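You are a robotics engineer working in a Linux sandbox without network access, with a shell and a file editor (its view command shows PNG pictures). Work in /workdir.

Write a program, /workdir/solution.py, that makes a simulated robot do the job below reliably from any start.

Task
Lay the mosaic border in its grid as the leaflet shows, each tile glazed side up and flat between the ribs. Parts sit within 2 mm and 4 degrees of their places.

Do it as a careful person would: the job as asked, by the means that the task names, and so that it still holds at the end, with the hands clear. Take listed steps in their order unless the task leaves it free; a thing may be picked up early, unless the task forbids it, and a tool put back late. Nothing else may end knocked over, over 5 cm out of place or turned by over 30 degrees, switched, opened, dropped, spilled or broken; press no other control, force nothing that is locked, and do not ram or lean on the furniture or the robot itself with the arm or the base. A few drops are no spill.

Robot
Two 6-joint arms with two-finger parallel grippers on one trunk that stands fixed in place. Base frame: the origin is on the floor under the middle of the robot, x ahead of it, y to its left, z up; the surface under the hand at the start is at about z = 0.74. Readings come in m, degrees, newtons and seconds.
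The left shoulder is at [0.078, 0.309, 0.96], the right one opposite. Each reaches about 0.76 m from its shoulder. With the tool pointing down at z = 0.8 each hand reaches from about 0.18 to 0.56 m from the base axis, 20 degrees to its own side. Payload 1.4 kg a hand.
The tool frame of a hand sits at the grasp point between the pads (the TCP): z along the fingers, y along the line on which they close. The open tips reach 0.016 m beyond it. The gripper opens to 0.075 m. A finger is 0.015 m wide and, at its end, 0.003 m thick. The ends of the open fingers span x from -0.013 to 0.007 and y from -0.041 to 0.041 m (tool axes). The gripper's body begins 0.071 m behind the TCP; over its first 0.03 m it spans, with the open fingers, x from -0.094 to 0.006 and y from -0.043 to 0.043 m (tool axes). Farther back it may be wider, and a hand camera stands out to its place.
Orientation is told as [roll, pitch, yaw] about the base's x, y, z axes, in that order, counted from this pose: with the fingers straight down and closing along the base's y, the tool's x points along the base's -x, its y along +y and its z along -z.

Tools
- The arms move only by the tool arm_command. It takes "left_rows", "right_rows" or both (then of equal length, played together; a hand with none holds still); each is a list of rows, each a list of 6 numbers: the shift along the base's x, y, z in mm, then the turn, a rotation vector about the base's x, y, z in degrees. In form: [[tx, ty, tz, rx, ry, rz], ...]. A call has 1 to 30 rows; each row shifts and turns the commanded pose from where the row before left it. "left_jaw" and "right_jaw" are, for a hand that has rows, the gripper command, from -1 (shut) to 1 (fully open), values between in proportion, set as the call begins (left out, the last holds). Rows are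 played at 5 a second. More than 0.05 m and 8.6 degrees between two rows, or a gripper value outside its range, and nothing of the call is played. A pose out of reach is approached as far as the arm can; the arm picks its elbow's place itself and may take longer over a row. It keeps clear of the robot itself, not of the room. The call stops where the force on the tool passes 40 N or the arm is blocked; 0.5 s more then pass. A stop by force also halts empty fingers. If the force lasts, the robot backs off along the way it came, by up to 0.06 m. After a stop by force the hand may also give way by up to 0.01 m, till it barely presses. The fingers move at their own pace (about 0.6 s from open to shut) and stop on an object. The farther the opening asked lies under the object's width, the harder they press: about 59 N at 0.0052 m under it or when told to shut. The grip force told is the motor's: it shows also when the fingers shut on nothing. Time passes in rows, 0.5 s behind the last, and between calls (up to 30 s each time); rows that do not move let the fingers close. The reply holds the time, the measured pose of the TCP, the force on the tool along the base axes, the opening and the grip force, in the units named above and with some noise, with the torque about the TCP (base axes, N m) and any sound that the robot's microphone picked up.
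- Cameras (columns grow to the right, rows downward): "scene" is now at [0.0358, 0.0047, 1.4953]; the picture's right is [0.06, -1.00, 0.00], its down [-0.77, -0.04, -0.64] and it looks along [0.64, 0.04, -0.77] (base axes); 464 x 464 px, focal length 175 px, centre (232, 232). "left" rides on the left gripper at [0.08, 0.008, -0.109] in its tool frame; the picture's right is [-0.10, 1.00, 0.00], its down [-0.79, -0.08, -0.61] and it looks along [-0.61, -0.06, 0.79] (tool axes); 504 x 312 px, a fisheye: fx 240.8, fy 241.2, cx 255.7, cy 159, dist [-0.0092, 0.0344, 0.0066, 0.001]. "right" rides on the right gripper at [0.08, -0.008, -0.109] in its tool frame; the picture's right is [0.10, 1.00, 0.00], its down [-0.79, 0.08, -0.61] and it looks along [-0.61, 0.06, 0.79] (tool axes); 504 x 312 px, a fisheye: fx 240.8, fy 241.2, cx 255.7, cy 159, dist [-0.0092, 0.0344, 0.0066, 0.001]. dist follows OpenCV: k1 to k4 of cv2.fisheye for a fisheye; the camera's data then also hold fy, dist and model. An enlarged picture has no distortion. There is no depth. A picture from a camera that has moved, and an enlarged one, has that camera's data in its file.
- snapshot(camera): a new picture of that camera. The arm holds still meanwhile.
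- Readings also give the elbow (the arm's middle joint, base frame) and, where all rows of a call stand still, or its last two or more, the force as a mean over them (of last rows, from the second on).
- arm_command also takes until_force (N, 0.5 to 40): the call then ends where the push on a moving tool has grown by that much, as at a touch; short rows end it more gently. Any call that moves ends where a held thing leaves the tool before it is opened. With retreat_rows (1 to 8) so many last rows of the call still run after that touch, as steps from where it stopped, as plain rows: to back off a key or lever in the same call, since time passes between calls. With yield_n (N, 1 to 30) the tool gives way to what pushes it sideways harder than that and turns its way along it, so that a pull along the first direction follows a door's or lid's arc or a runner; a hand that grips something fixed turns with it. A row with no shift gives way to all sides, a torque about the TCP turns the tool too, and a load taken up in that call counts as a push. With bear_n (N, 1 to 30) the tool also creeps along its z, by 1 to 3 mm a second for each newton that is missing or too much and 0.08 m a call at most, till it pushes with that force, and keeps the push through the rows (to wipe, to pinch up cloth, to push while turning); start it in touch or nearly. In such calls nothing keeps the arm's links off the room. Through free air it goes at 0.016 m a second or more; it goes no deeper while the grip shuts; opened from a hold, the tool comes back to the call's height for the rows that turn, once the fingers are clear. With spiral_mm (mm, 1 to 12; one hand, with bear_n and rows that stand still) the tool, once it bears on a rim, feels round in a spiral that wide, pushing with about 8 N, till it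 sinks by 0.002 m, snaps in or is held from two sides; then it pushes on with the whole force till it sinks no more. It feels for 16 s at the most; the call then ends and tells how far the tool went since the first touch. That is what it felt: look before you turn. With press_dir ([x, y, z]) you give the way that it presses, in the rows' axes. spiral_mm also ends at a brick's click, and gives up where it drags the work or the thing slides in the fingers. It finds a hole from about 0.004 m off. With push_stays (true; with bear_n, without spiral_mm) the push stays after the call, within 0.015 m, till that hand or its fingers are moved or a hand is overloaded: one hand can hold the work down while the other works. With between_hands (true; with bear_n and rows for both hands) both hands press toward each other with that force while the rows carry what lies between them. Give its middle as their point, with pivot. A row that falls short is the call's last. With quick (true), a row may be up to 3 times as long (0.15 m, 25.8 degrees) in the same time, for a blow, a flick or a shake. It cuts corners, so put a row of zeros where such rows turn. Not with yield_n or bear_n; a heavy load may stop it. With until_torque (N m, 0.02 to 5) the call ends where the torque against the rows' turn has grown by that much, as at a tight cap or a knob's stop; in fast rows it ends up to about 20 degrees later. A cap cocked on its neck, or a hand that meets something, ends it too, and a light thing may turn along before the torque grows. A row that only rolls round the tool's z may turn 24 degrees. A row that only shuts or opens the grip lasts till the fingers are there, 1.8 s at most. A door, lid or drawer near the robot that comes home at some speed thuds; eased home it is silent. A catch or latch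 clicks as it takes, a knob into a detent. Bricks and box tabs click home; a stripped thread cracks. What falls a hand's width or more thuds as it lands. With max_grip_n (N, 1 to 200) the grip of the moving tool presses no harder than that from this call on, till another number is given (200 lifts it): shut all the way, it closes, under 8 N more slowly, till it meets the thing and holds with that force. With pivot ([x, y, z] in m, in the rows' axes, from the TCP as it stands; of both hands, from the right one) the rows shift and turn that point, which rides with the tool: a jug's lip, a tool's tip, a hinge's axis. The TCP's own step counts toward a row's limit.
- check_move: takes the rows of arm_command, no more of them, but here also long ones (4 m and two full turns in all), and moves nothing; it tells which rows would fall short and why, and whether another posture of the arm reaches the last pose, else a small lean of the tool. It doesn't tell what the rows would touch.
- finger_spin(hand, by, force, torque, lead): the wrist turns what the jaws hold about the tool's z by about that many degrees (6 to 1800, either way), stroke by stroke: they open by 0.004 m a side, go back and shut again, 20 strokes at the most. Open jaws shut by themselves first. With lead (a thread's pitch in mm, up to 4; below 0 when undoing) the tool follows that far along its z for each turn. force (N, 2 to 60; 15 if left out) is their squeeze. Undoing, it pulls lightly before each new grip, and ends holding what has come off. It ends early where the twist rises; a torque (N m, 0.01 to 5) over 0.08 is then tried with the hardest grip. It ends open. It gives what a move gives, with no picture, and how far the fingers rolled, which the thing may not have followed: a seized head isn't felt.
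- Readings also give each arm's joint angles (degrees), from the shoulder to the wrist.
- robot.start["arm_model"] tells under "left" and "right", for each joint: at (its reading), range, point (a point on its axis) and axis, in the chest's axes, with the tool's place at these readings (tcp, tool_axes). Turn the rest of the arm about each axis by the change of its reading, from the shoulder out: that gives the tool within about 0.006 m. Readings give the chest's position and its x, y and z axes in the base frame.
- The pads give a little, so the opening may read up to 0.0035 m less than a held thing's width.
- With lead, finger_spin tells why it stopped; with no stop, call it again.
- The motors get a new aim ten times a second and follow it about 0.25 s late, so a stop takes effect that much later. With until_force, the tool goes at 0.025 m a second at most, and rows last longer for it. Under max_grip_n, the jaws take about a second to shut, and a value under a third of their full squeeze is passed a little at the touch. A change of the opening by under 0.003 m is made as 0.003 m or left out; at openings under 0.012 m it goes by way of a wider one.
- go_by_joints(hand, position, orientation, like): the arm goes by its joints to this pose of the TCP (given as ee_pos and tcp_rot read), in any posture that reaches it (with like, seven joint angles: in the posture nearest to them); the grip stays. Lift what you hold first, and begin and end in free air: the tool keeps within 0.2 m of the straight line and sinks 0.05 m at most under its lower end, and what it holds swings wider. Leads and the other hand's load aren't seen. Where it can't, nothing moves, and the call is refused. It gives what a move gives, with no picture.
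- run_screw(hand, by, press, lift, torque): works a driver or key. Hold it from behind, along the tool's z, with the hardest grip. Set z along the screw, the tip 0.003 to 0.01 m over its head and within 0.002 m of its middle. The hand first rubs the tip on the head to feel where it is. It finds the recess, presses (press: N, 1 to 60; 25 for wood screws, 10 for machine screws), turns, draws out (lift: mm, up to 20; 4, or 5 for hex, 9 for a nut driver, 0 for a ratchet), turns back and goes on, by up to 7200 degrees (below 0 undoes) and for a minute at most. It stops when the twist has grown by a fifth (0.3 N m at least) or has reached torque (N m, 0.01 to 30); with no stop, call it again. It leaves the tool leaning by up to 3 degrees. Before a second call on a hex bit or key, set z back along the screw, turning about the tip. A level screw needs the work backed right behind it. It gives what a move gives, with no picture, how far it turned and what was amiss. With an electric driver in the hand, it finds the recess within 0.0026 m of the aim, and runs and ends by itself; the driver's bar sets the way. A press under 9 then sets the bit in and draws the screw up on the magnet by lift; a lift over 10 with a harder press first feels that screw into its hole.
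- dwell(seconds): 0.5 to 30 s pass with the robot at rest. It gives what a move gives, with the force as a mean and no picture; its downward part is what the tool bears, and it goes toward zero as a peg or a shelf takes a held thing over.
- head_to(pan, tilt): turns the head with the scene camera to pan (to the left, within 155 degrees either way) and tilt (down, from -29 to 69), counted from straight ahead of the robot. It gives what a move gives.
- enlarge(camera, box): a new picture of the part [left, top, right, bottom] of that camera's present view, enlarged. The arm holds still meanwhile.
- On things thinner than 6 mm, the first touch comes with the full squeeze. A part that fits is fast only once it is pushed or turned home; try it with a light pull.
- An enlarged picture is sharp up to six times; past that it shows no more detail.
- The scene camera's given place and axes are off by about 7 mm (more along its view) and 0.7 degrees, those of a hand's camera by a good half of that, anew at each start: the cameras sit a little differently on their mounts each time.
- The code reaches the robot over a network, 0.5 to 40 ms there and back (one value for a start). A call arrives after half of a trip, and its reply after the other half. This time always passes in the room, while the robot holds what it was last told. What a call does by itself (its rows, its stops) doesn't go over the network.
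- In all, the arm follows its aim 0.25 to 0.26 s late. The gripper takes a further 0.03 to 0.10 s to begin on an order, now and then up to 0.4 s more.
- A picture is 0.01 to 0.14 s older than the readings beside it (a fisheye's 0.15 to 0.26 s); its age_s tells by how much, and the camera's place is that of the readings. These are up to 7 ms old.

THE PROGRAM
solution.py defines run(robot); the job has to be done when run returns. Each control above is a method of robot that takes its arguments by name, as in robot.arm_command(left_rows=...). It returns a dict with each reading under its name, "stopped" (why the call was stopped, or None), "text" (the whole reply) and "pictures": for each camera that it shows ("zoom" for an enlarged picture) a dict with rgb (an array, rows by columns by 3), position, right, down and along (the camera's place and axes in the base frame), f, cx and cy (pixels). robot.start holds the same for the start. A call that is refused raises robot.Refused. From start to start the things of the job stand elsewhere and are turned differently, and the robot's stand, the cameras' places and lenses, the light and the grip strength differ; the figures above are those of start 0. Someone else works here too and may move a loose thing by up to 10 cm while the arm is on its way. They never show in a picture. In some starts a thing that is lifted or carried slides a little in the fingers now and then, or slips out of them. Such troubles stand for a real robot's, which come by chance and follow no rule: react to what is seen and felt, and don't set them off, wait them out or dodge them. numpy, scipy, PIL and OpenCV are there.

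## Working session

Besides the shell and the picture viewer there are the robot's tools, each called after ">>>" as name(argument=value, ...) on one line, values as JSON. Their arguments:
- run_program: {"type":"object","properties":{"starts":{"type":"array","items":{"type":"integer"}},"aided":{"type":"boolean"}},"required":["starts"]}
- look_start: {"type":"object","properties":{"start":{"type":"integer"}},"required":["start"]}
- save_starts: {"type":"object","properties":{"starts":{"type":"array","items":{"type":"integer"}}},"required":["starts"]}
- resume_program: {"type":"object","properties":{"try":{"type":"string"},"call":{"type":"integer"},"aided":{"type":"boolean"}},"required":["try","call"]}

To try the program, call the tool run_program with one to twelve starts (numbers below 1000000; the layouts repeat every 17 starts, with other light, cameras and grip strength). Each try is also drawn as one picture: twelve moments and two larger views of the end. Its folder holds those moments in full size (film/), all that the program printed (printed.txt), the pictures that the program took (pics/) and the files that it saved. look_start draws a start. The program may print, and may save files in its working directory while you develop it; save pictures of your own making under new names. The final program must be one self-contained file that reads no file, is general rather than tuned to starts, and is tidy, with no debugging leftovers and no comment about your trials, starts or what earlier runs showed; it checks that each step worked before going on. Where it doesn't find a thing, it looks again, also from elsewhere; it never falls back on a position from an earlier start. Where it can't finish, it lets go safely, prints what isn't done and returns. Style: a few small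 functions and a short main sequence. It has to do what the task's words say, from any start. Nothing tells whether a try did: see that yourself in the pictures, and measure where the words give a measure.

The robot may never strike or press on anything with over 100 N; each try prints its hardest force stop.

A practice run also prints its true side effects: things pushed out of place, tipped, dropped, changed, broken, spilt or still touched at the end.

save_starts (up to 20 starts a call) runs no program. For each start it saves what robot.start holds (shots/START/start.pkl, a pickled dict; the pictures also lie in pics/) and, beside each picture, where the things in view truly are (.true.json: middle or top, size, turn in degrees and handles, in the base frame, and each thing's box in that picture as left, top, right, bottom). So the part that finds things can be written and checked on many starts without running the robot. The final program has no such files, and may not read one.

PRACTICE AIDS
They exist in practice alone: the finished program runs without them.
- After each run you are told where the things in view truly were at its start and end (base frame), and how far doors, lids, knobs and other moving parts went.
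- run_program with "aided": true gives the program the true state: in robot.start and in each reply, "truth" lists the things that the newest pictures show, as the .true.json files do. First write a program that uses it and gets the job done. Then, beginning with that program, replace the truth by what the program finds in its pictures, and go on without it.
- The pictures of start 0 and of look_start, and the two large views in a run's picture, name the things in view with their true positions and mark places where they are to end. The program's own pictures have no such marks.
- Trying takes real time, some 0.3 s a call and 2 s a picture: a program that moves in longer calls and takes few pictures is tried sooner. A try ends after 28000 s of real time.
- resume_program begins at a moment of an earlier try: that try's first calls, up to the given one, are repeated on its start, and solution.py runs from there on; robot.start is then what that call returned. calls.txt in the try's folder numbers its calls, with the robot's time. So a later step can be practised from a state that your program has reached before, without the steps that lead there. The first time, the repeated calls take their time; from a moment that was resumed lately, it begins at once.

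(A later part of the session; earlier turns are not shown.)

>>> run_program(starts=[1010,1011,1012,1013,1014,1015,1016,1017,1018,1019])

```text
start 1010: the program ran to its end; ended at 974 s after 598 calls; force stops 0; side effects: none; picture: runs/036_start1010/film.png
truly, at the start (base frame, m): mosaic grid middle [0.459, -0.015, 0.756], turned -92.0 degrees; square mosaic tile middle [0.495, -0.239, 0.754], turned -91.0 degrees; narrow mosaic tile middle [0.432, 0.29, 0.754], turned -94.0 degrees; square mosaic tile middle [0.576, -0.324, 0.754], turned -93.0 degrees; narrow mosaic tile middle [0.513, 0.205, 0.754], turned -88.0 degrees; square mosaic tile middle [0.582, -0.1, 0.754], turned -122.0 degrees; narrow mosaic tile middle [0.408, -0.318, 0.754], turned -89.0 degrees; square mosaic tile middle [0.492, -0.321, 0.754], turned -93.0 degrees; narrow mosaic tile middle [0.596, 0.202, 0.754], turned -92.0 degrees; square mosaic tile middle [0.516, 0.287, 0.754], turned -91.0 degrees; square mosaic tile middle [0.59, 0.08, 0.754], turned -96.0 degrees; narrow mosaic tile middle [0.412, -0.236, 0.754], turned -92.0 degrees; square mosaic tile middle [0.429, 0.208, 0.754], turned -94.0 degrees; narrow mosaic tile middle [0.586, -0.02, 0.754], turned -89.0 degrees; square mosaic tile middle [0.612, 0.266, 0.754], turned -177.0 degrees; square mosaic tile middle [0.579, -0.242, 0.754], turned -91.0 degrees
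truly, at the end (base frame, m): mosaic grid middle [0.459, -0.015, 0.756], turned -92.0 degrees; square mosaic tile middle [0.436, -0.015, 0.764], turned -93.0 degrees; narrow mosaic tile middle [0.491, 0.073, 0.764], turned -92.0 degrees; square mosaic tile middle [0.442, 0.113, 0.764], turned -92.0 degrees; narrow mosaic tile middle [0.489, -0.004, 0.764], turned -92.0 degrees; square mosaic tile middle [0.434, -0.091, 0.764], turned 178.0 degrees; narrow mosaic tile middle [0.485, -0.08, 0.764], turned -92.0 degrees; square mosaic tile middle [0.484, -0.118, 0.764], turned -92.0 degrees; narrow mosaic tile middle [0.482, -0.156, 0.764], turned -92.0 degrees; square mosaic tile middle [0.49, 0.035, 0.764], turned -92.0 degrees; square mosaic tile middle [0.44, 0.062, 0.764], turned -92.0 degrees; narrow mosaic tile middle [0.439, 0.024, 0.764], turned -92.0 degrees; square mosaic tile middle [0.492, 0.111, 0.764], turned -92.0 degrees; narrow mosaic tile middle [0.435, -0.052, 0.764], turned -92.0 degrees; square mosaic tile middle [0.486, -0.041, 0.764], turned 178.0 degrees; square mosaic tile middle [0.432, -0.142, 0.764], turned -92.0 degrees
Cell 8: a tile is not where it was
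The border is laid.

start 1011: the program ran to its end; ended at 1016 s after 620 calls; force stops 0; side effects: none; picture: runs/036_start1011/film.png
truly, at the start (base frame, m): mosaic grid middle [0.46, -0.07, 0.756], turned -90.0 degrees; square mosaic tile middle [0.505, -0.292, 0.754], turned -89.0 degrees; narrow mosaic tile middle [0.41, 0.25, 0.754], turned 18.0 degrees; square mosaic tile middle [0.606, -0.361, 0.754], turned 67.0 degrees; narrow mosaic tile middle [0.505, 0.152, 0.754], turned -86.0 degrees; square mosaic tile middle [0.587, -0.17, 0.754], turned -87.0 degrees; narrow mosaic tile middle [0.421, -0.374, 0.754], turned -87.0 degrees; square mosaic tile middle [0.505, -0.374, 0.754], turned -91.0 degrees; narrow mosaic tile middle [0.589, 0.152, 0.754], turned -90.0 degrees; square mosaic tile middle [0.505, 0.234, 0.754], turned -89.0 degrees; square mosaic tile middle [0.587, 0.03, 0.754], turned -94.0 degrees; narrow mosaic tile middle [0.421, -0.292, 0.754], turned -90.0 degrees; square mosaic tile middle [0.421, 0.152, 0.754], turned -92.0 degrees; narrow mosaic tile middle [0.587, -0.07, 0.754], turned -87.0 degrees; square mosaic tile middle [0.589, 0.234, 0.754], turned -93.0 degrees; square mosaic tile middle [0.589, -0.292, 0.754], turned -89.0 degrees
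truly, at the end (base frame, m): mosaic grid middle [0.46, -0.07, 0.756], turned -90.0 degrees; square mosaic tile middle [0.438, -0.07, 0.764], turned -90.0 degrees; narrow mosaic tile middle [0.489, 0.02, 0.764], turned 90.0 degrees; square mosaic tile middle [0.438, 0.057, 0.764], turned 90.0 degrees; narrow mosaic tile middle [0.488, -0.057, 0.764], turned -90.0 degrees; square mosaic tile middle [0.489, -0.096, 0.764], turned -90.0 degrees; narrow mosaic tile middle [0.489, -0.134, 0.764], turned -90.0 degrees; square mosaic tile middle [0.489, -0.172, 0.764], turned -90.0 degrees; narrow mosaic tile middle [0.489, -0.211, 0.764], turned -90.0 degrees; square mosaic tile middle [0.489, -0.019, 0.764], turned -90.0 degrees; square mosaic tile middle [0.438, 0.006, 0.764], turned -90.0 degrees; narrow mosaic tile middle [0.438, -0.032, 0.764], turned -90.0 degrees; square mosaic tile middle [0.489, 0.058, 0.764], turned -90.0 degrees; narrow mosaic tile middle [0.437, -0.108, 0.764], turned -90.0 degrees; square mosaic tile middle [0.437, -0.147, 0.764], turned -90.0 degrees; square mosaic tile middle [0.438, -0.198, 0.764], turned -90.0 degrees
The border is laid.

start 1012: the program ran to its end; ended at 926 s after 568 calls; force stops 0; side effects: none; picture: runs/036_start1012/film.png
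truly, at the start (base frame, m): mosaic grid middle [0.46, 0.08, 0.756], turned -90.0 degrees; square mosaic tile middle [0.505, -0.142, 0.754], turned -89.0 degrees; narrow mosaic tile middle [0.421, 0.384, 0.754], turned -92.0 degrees; square mosaic tile middle [0.589, -0.224, 0.754], turned -91.0 degrees; narrow mosaic tile middle [0.517, 0.312, 0.754], turned 86.0 degrees; square mosaic tile middle [0.587, -0.02, 0.754], turned -87.0 degrees; narrow mosaic tile middle [0.421, -0.224, 0.754], turned -87.0 degrees; square mosaic tile middle [0.505, -0.224, 0.754], turned -91.0 degrees; narrow mosaic tile middle [0.589, 0.302, 0.754], turned -90.0 degrees; square mosaic tile middle [0.505, 0.384, 0.754], turned -89.0 degrees; square mosaic tile middle [0.587, 0.18, 0.754], turned -94.0 degrees; narrow mosaic tile middle [0.421, -0.16, 0.754], turned -143.0 degrees; square mosaic tile middle [0.421, 0.302, 0.754], turned -92.0 degrees; narrow mosaic tile middle [0.587, 0.08, 0.754], turned -87.0 degrees; square mosaic tile middle [0.606, 0.393, 0.754], turned 155.0 degrees; square mosaic tile middle [0.605, -0.144, 0.754], turned -47.0 degrees
truly, at the end (base frame, m): mosaic grid middle [0.46, 0.08, 0.756], turned -90.0 degrees; square mosaic tile middle [0.437, 0.08, 0.764], turned -90.0 degrees; narrow mosaic tile middle [0.489, 0.17, 0.764], turned -90.0 degrees; square mosaic tile middle [0.438, 0.208, 0.764], turned -90.0 degrees; narrow mosaic tile middle [0.489, 0.093, 0.764], turned 90.0 degrees; square mosaic tile middle [0.438, 0.004, 0.764], turned -90.0 degrees; narrow mosaic tile middle [0.489, 0.016, 0.764], turned -89.0 degrees; square mosaic tile middle [0.489, -0.022, 0.764], turned -90.0 degrees; narrow mosaic tile middle [0.489, -0.06, 0.764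], turned -90.0 degrees; square mosaic tile middle [0.489, 0.131, 0.764], turned -90.0 degrees; square mosaic tile middle [0.437, 0.157, 0.764], turned -90.0 degrees; narrow mosaic tile middle [0.438, 0.118, 0.764], turned -90.0 degrees; square mosaic tile middle [0.489, 0.207, 0.764], turned -90.0 degrees; narrow mosaic tile middle [0.438, 0.042, 0.764], turned -90.0 degrees; square mosaic tile middle [0.489, 0.055, 0.764], turned -180.0 degrees; square mosaic tile middle [0.438, -0.047, 0.764], turned -90.0 degrees
The border is laid.

start 1013: the program ran to its end; ended at 799 s after 488 calls; force stops 0; side effects: none; picture: runs/036_start1013/film.png
truly, at the start (base frame, m): mosaic grid middle [0.46, -0.02, 0.756], turned -90.0 degrees; square mosaic tile middle [0.505, -0.242, 0.754], turned -89.0 degrees; narrow mosaic tile middle [0.421, 0.284, 0.754], turned -92.0 degrees; square mosaic tile middle [0.589, -0.324, 0.754], turned -91.0 degrees; narrow mosaic tile middle [0.523, 0.192, 0.754], turned -144.0 degrees; square mosaic tile middle [0.587, -0.12, 0.754], turned -87.0 degrees; narrow mosaic tile middle [0.438, -0.309, 0.754], turned 98.0 degrees; square mosaic tile middle [0.505, -0.324, 0.754], turned -91.0 degrees; narrow mosaic tile middle [0.609, 0.203, 0.754], turned -47.0 degrees; square mosaic tile middle [0.505, 0.284, 0.754], turned -89.0 degrees; square mosaic tile middle [0.587, 0.08, 0.754], turned -94.0 degrees; narrow mosaic tile middle [0.421, -0.242, 0.754], turned -90.0 degrees; square mosaic tile middle [0.421, 0.202, 0.754], turned -92.0 degrees; narrow mosaic tile middle [0.587, -0.02, 0.754], turned -87.0 degrees; square mosaic tile middle [0.589, 0.284, 0.754], turned -93.0 degrees; square mosaic tile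 middle [0.589, -0.242, 0.754], turned -89.0 degrees
truly, at the end (base frame, m): mosaic grid middle [0.46, -0.02, 0.756], turned -90.0 degrees; square mosaic tile middle [0.438, -0.02, 0.764], turned -90.0 degrees; narrow mosaic tile middle [0.488, 0.069, 0.764], turned -89.0 degrees; square mosaic tile middle [0.438, 0.107, 0.764], turned -90.0 degrees; narrow mosaic tile middle [0.489, -0.008, 0.764], turned -90.0 degrees; square mosaic tile middle [0.489, -0.046, 0.764], turned -90.0 degrees; narrow mosaic tile middle [0.489, -0.084, 0.764], turned 90.0 degrees; square mosaic tile middle [0.489, -0.122, 0.764], turned -90.0 degrees; narrow mosaic tile middle [0.489, -0.16, 0.764], turned -90.0 degrees; square mosaic tile middle [0.489, 0.031, 0.764], turned -90.0 degrees; square mosaic tile middle [0.438, 0.056, 0.764], turned -90.0 degrees; narrow mosaic tile middle [0.438, 0.018, 0.764], turned -90.0 degrees; square mosaic tile middle [0.489, 0.107, 0.764], turned -90.0 degrees; narrow mosaic tile middle [0.438, -0.058, 0.764], turned -90.0 degrees; square mosaic tile middle [0.438, -0.096, 0.764], turned -90.0 degrees; square mosaic tile middle [0.438, -0.148, 0.764], turned -90.0 degrees
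The border is laid.

start 1014: the program ran to its end; ended at 953 s after 581 calls; force stops 0; side effects: none; picture: runs/036_start1014/film.png
truly, at the start (base frame, m): mosaic grid middle [0.46, 0.13, 0.756], turned -90.0 degrees; square mosaic tile middle [0.505, -0.092, 0.754], turned -89.0 degrees; narrow mosaic tile middle [0.421, 0.434, 0.754], turned -92.0 degrees; square mosaic tile middle [0.589, -0.174, 0.754], turned -91.0 degrees; narrow mosaic tile middle [0.497, 0.353, 0.754], turned -87.0 degrees; square mosaic tile middle [0.58, 0.044, 0.754], turned 46.0 degrees; narrow mosaic tile middle [0.41, -0.175, 0.754], turned 32.0 degrees; square mosaic tile middle [0.505, -0.174, 0.754], turned -91.0 degrees; narrow mosaic tile middle [0.589, 0.352, 0.754], turned -90.0 degrees; square mosaic tile middle [0.505, 0.434, 0.754], turned -89.0 degrees; square mosaic tile middle [0.587, 0.23, 0.754], turned -94.0 degrees; narrow mosaic tile middle [0.421, -0.092, 0.754], turned -90.0 degrees; square mosaic tile middle [0.421, 0.352, 0.754], turned -92.0 degrees; narrow mosaic tile middle [0.594, 0.153, 0.754], turned 18.0 degrees; square mosaic tile middle [0.589, 0.434, 0.754], turned -93.0 degrees; square mosaic tile middle [0.589, -0.092, 0.754], turned -89.0 degrees
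truly, at the end (base frame, m): mosaic grid middle [0.46, 0.13, 0.756], turned -90.0 degrees; square mosaic tile middle [0.438, 0.13, 0.764], turned -90.0 degrees; narrow mosaic tile middle [0.489, 0.219, 0.764], turned -90.0 degrees; square mosaic tile middle [0.438, 0.257, 0.764], turned -90.0 degrees; narrow mosaic tile middle [0.489, 0.142, 0.764], turned -90.0 degrees; square mosaic tile middle [0.438, 0.053, 0.764], turned 90.0 degrees; narrow mosaic tile middle [0.489, 0.066, 0.764], turned 90.0 degrees; square mosaic tile middle [0.489, 0.028, 0.764], turned -90.0 degrees; narrow mosaic tile middle [0.488, -0.01, 0.764], turned -90.0 degrees; square mosaic tile middle [0.488, 0.181, 0.764], turned -90.0 degrees; square mosaic tile middle [0.438, 0.207, 0.764], turned -90.0 degrees; narrow mosaic tile middle [0.438, 0.168, 0.764], turned -90.0 degrees; square mosaic tile middle [0.489, 0.258, 0.764], turned -90.0 degrees; narrow mosaic tile middle [0.438, 0.092, 0.764], turned 90.0 degrees; square mosaic tile middle [0.489, 0.105, 0.764], turned -90.0 degrees; square mosaic tile middle [0.438, 0.003, 0.764], turned -90.0 degrees
The border is laid.

start 1015: the program ran to its end; ended at 890 s after 542 calls; force stops 0; side effects: none; picture: runs/036_start1015/film.png
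truly, at the start (base frame, m): mosaic grid middle [0.46, -0.07, 0.756], turned -90.0 degrees; square mosaic tile middle [0.505, -0.292, 0.754], turned -89.0 degrees; narrow mosaic tile middle [0.421, 0.234, 0.754], turned -92.0 degrees; square mosaic tile middle [0.574, -0.387, 0.754], turned 74.0 degrees; narrow mosaic tile middle [0.505, 0.152, 0.754], turned -86.0 degrees; square mosaic tile middle [0.577, -0.153, 0.754], turned -117.0 degrees; narrow mosaic tile middle [0.421, -0.374, 0.754], turned -87.0 degrees; square mosaic tile middle [0.505, -0.374, 0.754], turned -91.0 degrees; narrow mosaic tile middle [0.589, 0.152, 0.754], turned -90.0 degrees; square mosaic tile middle [0.505, 0.234, 0.754], turned -89.0 degrees; square mosaic tile middle [0.577, 0.039, 0.754], turned -9.0 degrees; narrow mosaic tile middle [0.421, -0.292, 0.754], turned -90.0 degrees; square mosaic tile middle [0.421, 0.152, 0.754], turned -92.0 degrees; narrow mosaic tile middle [0.587, -0.07, 0.754], turned -87.0 degrees; square mosaic tile middle [0.589, 0.234, 0.754], turned -93.0 degrees; square mosaic tile middle [0.589, -0.292, 0.754], turned -89.0 degrees
truly, at the end (base frame, m): mosaic grid middle [0.46, -0.07, 0.756], turned -90.0 degrees; square mosaic tile middle [0.438, -0.07, 0.764], turned -90.0 degrees; narrow mosaic tile middle [0.489, 0.019, 0.764], turned -90.0 degrees; square mosaic tile middle [0.438, 0.058, 0.764], turned 90.0 degrees; narrow mosaic tile middle [0.489, -0.058, 0.764], turned -90.0 degrees; square mosaic tile middle [0.489, -0.096, 0.764], turned -90.0 degrees; narrow mosaic tile middle [0.489, -0.134, 0.764], turned -91.0 degrees; square mosaic tile middle [0.489, -0.172, 0.764], turned -90.0 degrees; narrow mosaic tile middle [0.489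, -0.21, 0.764], turned -90.0 degrees; square mosaic tile middle [0.489, -0.019, 0.764], turned -90.0 degrees; square mosaic tile middle [0.437, 0.006, 0.764], turned 0.0 degrees; narrow mosaic tile middle [0.438, -0.032, 0.764], turned -90.0 degrees; square mosaic tile middle [0.489, 0.057, 0.764], turned -90.0 degrees; narrow mosaic tile middle [0.438, -0.108, 0.764], turned -90.0 degrees; square mosaic tile middle [0.438, -0.146, 0.764], turned -90.0 degrees; square mosaic tile middle [0.437, -0.197, 0.764], turned -90.0 degrees
The border is laid.

start 1016: the program ran to its end; ended at 901 s after 549 calls; force stops 0; side effects: none; picture: runs/036_start1016/film.png
truly, at the start (base frame, m): mosaic grid middle [0.46, 0.03, 0.756], turned -90.0 degrees; square mosaic tile middle [0.495, -0.208, 0.754], turned -104.0 degrees; narrow mosaic tile middle [0.421, 0.334, 0.754], turned -92.0 degrees; square mosaic tile middle [0.589, -0.274, 0.754], turned -91.0 degrees; narrow mosaic tile middle [0.505, 0.252, 0.754], turned -86.0 degrees; square mosaic tile middle [0.587, -0.07, 0.754], turned -87.0 degrees; narrow mosaic tile middle [0.421, -0.274, 0.754], turned -87.0 degrees; square mosaic tile middle [0.505, -0.274, 0.754], turned -91.0 degrees; narrow mosaic tile middle [0.589, 0.252, 0.754], turned -90.0 degrees; square mosaic tile middle [0.505, 0.334, 0.754], turned -89.0 degrees; square mosaic tile middle [0.587, 0.13, 0.754], turned -94.0 degrees; narrow mosaic tile middle [0.421, -0.192, 0.754], turned -90.0 degrees; square mosaic tile middle [0.421, 0.252, 0.754], turned -92.0 degrees; narrow mosaic tile middle [0.587, 0.03, 0.754], turned -87.0 degrees; square mosaic tile middle [0.589, 0.334, 0.754], turned -93.0 degrees; square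 mosaic tile middle [0.589, -0.192, 0.754], turned -89.0 degrees
truly, at the end (base frame, m): mosaic grid middle [0.46, 0.03, 0.756], turned -90.0 degrees; square mosaic tile middle [0.438, 0.03, 0.764], turned -90.0 degrees; narrow mosaic tile middle [0.489, 0.119, 0.764], turned -90.0 degrees; square mosaic tile middle [0.438, 0.158, 0.764], turned -90.0 degrees; narrow mosaic tile middle [0.489, 0.043, 0.764], turned -90.0 degrees; square mosaic tile middle [0.489, 0.005, 0.764], turned -90.0 degrees; narrow mosaic tile middle [0.489, -0.034, 0.764], turned -90.0 degrees; square mosaic tile middle [0.489, -0.072, 0.764], turned -90.0 degrees; narrow mosaic tile middle [0.489, -0.11, 0.764], turned -90.0 degrees; square mosaic tile middle [0.489, 0.081, 0.764], turned -90.0 degrees; square mosaic tile middle [0.438, 0.106, 0.764], turned -90.0 degrees; narrow mosaic tile middle [0.437, 0.069, 0.764], turned -90.0 degrees; square mosaic tile middle [0.489, 0.157, 0.764], turned -90.0 degrees; narrow mosaic tile middle [0.437, -0.009, 0.764], turned -90.0 degrees; square mosaic tile middle [0.438, -0.047, 0.764], turned -90.0 degrees; square mosaic tile middle [0.438, -0.097, 0.764], turned -90.0 degrees
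The border is laid.

start 1017: the program ran to its end; ended at 1005 s after 611 calls; force stops 0; side effects: none; picture: runs/036_start1017/film.png
truly, at the start (base frame, m): mosaic grid middle [0.46, 0.08, 0.756], turned -90.0 degrees; square mosaic tile middle [0.515, -0.151, 0.754], turned 151.0 degrees; narrow mosaic tile middle [0.415, 0.402, 0.754], turned 81.0 degrees; square mosaic tile middle [0.601, -0.206, 0.754], turned 93.0 degrees; narrow mosaic tile middle [0.513, 0.32, 0.754], turned -144.0 degrees; square mosaic tile middle [0.588, -0.004, 0.754], turned -100.0 degrees; narrow mosaic tile middle [0.421, -0.224, 0.754], turned -87.0 degrees; square mosaic tile middle [0.505, -0.224, 0.754], turned -91.0 degrees; narrow mosaic tile middle [0.589, 0.302, 0.754], turned -90.0 degrees; square mosaic tile middle [0.505, 0.384, 0.754], turned -89.0 degrees; square mosaic tile middle [0.587, 0.18, 0.754], turned -94.0 degrees; narrow mosaic tile middle [0.421, -0.142, 0.754], turned -90.0 degrees; square mosaic tile middle [0.421, 0.302, 0.754], turned -92.0 degrees; narrow mosaic tile middle [0.587, 0.08, 0.754], turned -87.0 degrees; square mosaic tile middle [0.6, 0.397, 0.754], turned 62.0 degrees; square mosaic tile middle [0.589, -0.142, 0.754], turned -89.0 degrees
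truly, at the end (base frame, m): mosaic grid middle [0.46, 0.08, 0.756], turned -90.0 degrees; square mosaic tile middle [0.438, 0.08, 0.764], turned 180.0 degrees; narrow mosaic tile middle [0.489, 0.169, 0.764], turned 90.0 degrees; square mosaic tile middle [0.437, 0.207, 0.764], turned 90.0 degrees; narrow mosaic tile middle [0.489, 0.092, 0.764], turned -90.0 degrees; square mosaic tile middle [0.438, 0.003, 0.764], turned -90.0 degrees; narrow mosaic tile middle [0.489, 0.017, 0.764], turned -90.0 degrees; square mosaic tile middle [0.489, -0.022, 0.764], turned -90.0 degrees; narrow mosaic tile middle [0.489, -0.06, 0.764], turned -90.0 degrees; square mosaic tile middle [0.489, 0.131, 0.764], turned -90.0 degrees; square mosaic tile middle [0.438, 0.156, 0.764], turned -90.0 degrees; narrow mosaic tile middle [0.438, 0.118, 0.764], turned -90.0 degrees; square mosaic tile middle [0.489, 0.207, 0.764], turned -90.0 degrees; narrow mosaic tile middle [0.438, 0.042, 0.764], turned -90.0 degrees; square mosaic tile middle [0.489, 0.054, 0.764], turned 90.0 degrees; square mosaic tile middle [0.438, -0.047, 0.764], turned -91.0 degrees
Cell 7: stopped in row 5 (right hand): the held thing left the tool; the commanded pose is now the measured one
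The border is laid.

start 1018: the program ran to its end; ended at 916 s after 562 calls; force stops 0; side effects: none; picture: runs/036_start1018/film.png
truly, at the start (base frame, m): mosaic grid middle [0.46, -0.07, 0.756], turned -90.0 degrees; square mosaic tile middle [0.505, -0.292, 0.754], turned -89.0 degrees; narrow mosaic tile middle [0.421, 0.234, 0.754], turned -92.0 degrees; square mosaic tile middle [0.589, -0.374, 0.754], turned -91.0 degrees; narrow mosaic tile middle [0.51, 0.171, 0.754], turned -114.0 degrees; square mosaic tile middle [0.587, -0.17, 0.754], turned -87.0 degrees; narrow mosaic tile middle [0.441, -0.381, 0.754], turned -163.0 degrees; square mosaic tile middle [0.505, -0.374, 0.754], turned -91.0 degrees; narrow mosaic tile middle [0.589, 0.152, 0.754], turned -90.0 degrees; square mosaic tile middle [0.505, 0.234, 0.754], turned -89.0 degrees; square mosaic tile middle [0.573, 0.019, 0.754], turned 61.0 degrees; narrow mosaic tile middle [0.421, -0.292, 0.754], turned -90.0 degrees; square mosaic tile middle [0.421, 0.152, 0.754], turned -92.0 degrees; narrow mosaic tile middle [0.581, -0.055, 0.754], turned 32.0 degrees; square mosaic tile middle [0.589, 0.234, 0.754], turned -93.0 degrees; square mosaic tile middle [0.589, -0.292, 0.754], turned -89.0 degrees
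truly, at the end (base frame, m): mosaic grid middle [0.46, -0.07, 0.756], turned -90.0 degrees; square mosaic tile middle [0.438, -0.07, 0.764], turned -90.0 degrees; narrow mosaic tile middle [0.489, 0.019, 0.764], turned -90.0 degrees; square mosaic tile middle [0.438, 0.057, 0.764], turned -90.0 degrees; narrow mosaic tile middle [0.489, -0.057, 0.764], turned -90.0 degrees; square mosaic tile middle [0.489, -0.096, 0.764], turned -90.0 degrees; narrow mosaic tile middle [0.489, -0.134, 0.764], turned -90.0 degrees; square mosaic tile middle [0.489, -0.172, 0.764], turned -90.0 degrees; narrow mosaic tile middle [0.489, -0.21, 0.764], turned -90.0 degrees; square mosaic tile middle [0.489, -0.019, 0.764], turned -90.0 degrees; square mosaic tile middle [0.438, 0.007, 0.764], turned 90.0 degrees; narrow mosaic tile middle [0.438, -0.032, 0.764], turned -90.0 degrees; square mosaic tile middle [0.489, 0.057, 0.764], turned -90.0 degrees; narrow mosaic tile middle [0.438, -0.108, 0.764], turned -90.0 degrees; square mosaic tile middle [0.438, -0.147, 0.764], turned -90.0 degrees; square mosaic tile middle [0.438, -0.197, 0.764], turned -90.0 degrees
Cell 1: the tile slid in the fingers
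Cell 5: stopped in row 6 (right hand): the held thing left the tool; the commanded pose is now the measured one
Cell 12: a tile is not in its cell
The border is laid.

start 1019: the program ran to its end; ended at 811 s after 500 calls; force stops 0; side effects: none; picture: runs/036_start1019/film.png
truly, at the start (base frame, m): mosaic grid middle [0.462, 0.024, 0.756], turned -88.0 degrees; square mosaic tile middle [0.514, -0.196, 0.754], turned -87.0 degrees; narrow mosaic tile middle [0.413, 0.327, 0.754], turned -90.0 degrees; square mosaic tile middle [0.601, -0.276, 0.754], turned -89.0 degrees; narrow mosaic tile middle [0.495, 0.264, 0.754], turned 19.0 degrees; square mosaic tile middle [0.592, -0.072, 0.754], turned -85.0 degrees; narrow mosaic tile middle [0.433, -0.281, 0.754], turned -85.0 degrees; square mosaic tile middle [0.517, -0.278, 0.754], turned -89.0 degrees; narrow mosaic tile middle [0.579, 0.26, 0.754], turned 8.0 degrees; square mosaic tile middle [0.497, 0.329, 0.754], turned -87.0 degrees; square mosaic tile middle [0.586, 0.128, 0.754], turned -92.0 degrees; narrow mosaic tile middle [0.449, -0.191, 0.754], turned 122.0 degrees; square mosaic tile middle [0.416, 0.245, 0.754], turned -90.0 degrees; narrow mosaic tile middle [0.589, 0.028, 0.754], turned -85.0 degrees; square mosaic tile middle [0.59, 0.348, 0.754], turned -87.0 degrees; square mosaic tile middle [0.598, -0.194, 0.754], turned -87.0 degrees
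truly, at the end (base frame, m): mosaic grid middle [0.462, 0.024, 0.756], turned -88.0 degrees; square mosaic tile middle [0.44, 0.023, 0.764], turned -88.0 degrees; narrow mosaic tile middle [0.488, 0.114, 0.764], turned -88.0 degrees; square mosaic tile middle [0.436, 0.151, 0.764], turned -88.0 degrees; narrow mosaic tile middle [0.49, 0.038, 0.764], turned 92.0 degrees; square mosaic tile middle [0.492, -0.001, 0.764], turned -88.0 degrees; narrow mosaic tile middle [0.493, -0.039, 0.764], turned -88.0 degrees; square mosaic tile middle [0.495, -0.077, 0.764], turned -88.0 degrees; narrow mosaic tile middle [0.495, -0.115, 0.764], turned -88.0 degrees; square mosaic tile middle [0.489, 0.076, 0.764], turned -88.0 degrees; square mosaic tile middle [0.438, 0.099, 0.764], turned -88.0 degrees; narrow mosaic tile middle [0.439, 0.061, 0.764], turned 92.0 degrees; square mosaic tile middle [0.487, 0.152, 0.764], turned -88.0 degrees; narrow mosaic tile middle [0.441, -0.015, 0.764], turned -88.0 degrees; square mosaic tile middle [0.442, -0.053, 0.764], turned -88.0 degrees; square mosaic tile middle [0.444, -0.104, 0.764], turned -88.0 degrees
The border is laid.
```

```bash
cd /workdir && cat dev/fin.py && python3 dev/fin.py '/workdir/runs/036*'; ls runs/036_start1010 runs/036_start1010/film; ls -la pics/m.png; ls dev
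```

```text
import sys,glob,numpy as np,cv2
ims=[]
for d in sorted(glob.glob(sys.argv[1])):
    z=sorted(glob.glob(d+'/pics/*_zoom.png'),key=lambda f:int(f.split('/')[-1].split('_')[0]))[-2:]
    im=np.hstack([cv2.resize(cv2.imread(f)[:330],None,fx=.55,fy=.55,interpolation=cv2.INTER_AREA) for f in z])
    cv2.putText(im,d[-4:],(5,15),0,.5,(0,255,255));ims.append(im)
while len(ims)%3: ims.append(ims[0]*0)
cv2.imwrite('/workdir/pics/m.png',np.vstack([np.hstack(ims[i:i+3]) for i in range(0,len(ims),3)]))
runs/036_start1010:
calls.txt
film
film.png
pics
printed.txt
solution.py

runs/036_start1010/film:
00_0s.png
01_38s.png
02_86s.png
03_114s.png
04_163s.png
05_230s.png
06_321s.png
07_444s.png
08_615s.png
09_720s.png
10_844s.png
11_974s.png
-rw-r--r-- 1 agent agent 1289902 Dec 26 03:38 pics/m.png
Ts7.pkl
a.pkl
b.pkl
base.py
c.pkl
cl.py
cl2.py
cols.pkl
data.py
debug.py
ds.py
e1.py
e10.py
e2.py
e3.py
e4.py
e5.py
e6.py
e7.py
e8.py
e9.py
fin.py
gfit.py
gridfits.pkl
gridfits2.pkl
gridfits3.pkl
gridfits4.pkl
h.py
kin.py
logger.py
mk.sh
mkfinal.sh
mont.py
nodebug.py
off.py
old
ov.py
ovz.py
p1_core.py
p2_find.py
p3_bench.py
p4_plan.py
p5_act.py
probe1.py
rec.py
rec2.py
recs.py
replay.py
sab1.py
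sab2.py
sab3.py
sm.sh
st.py
t1.py
t10.py
t11.py
t12.py
t13.py
t14.py
t15.py
t16.py
t17.py
t18.py
t19.py
t2.py
t20.py
t21.py
t22.py
t23.py
t23b.py
t24.py
t25.py
t26.py
t27.py
t28.py
t29.py
t3.py
t30.py
t31.py
t32.py
t33.py
t4.py
t40.py
t41.py
t42.py
t43.py
t5.py
t50.py
t51.py
t52.py
t53.py
t54.py
t55.py
t56.py
t57.py
t58.py
t59.py
t6.py
t60.py
t61.py
t62.py
t63.py
t64.py
t65.py
t66.py
t67.py
t68.py
t69.py
t7.py
t70.py
t71.py
t72.py
t73.py
t74.py
t75.py
t76.py
t77.py
t78.py
t79.py
t8.py
t80.py
t81.py
t82.py
t9.py
```

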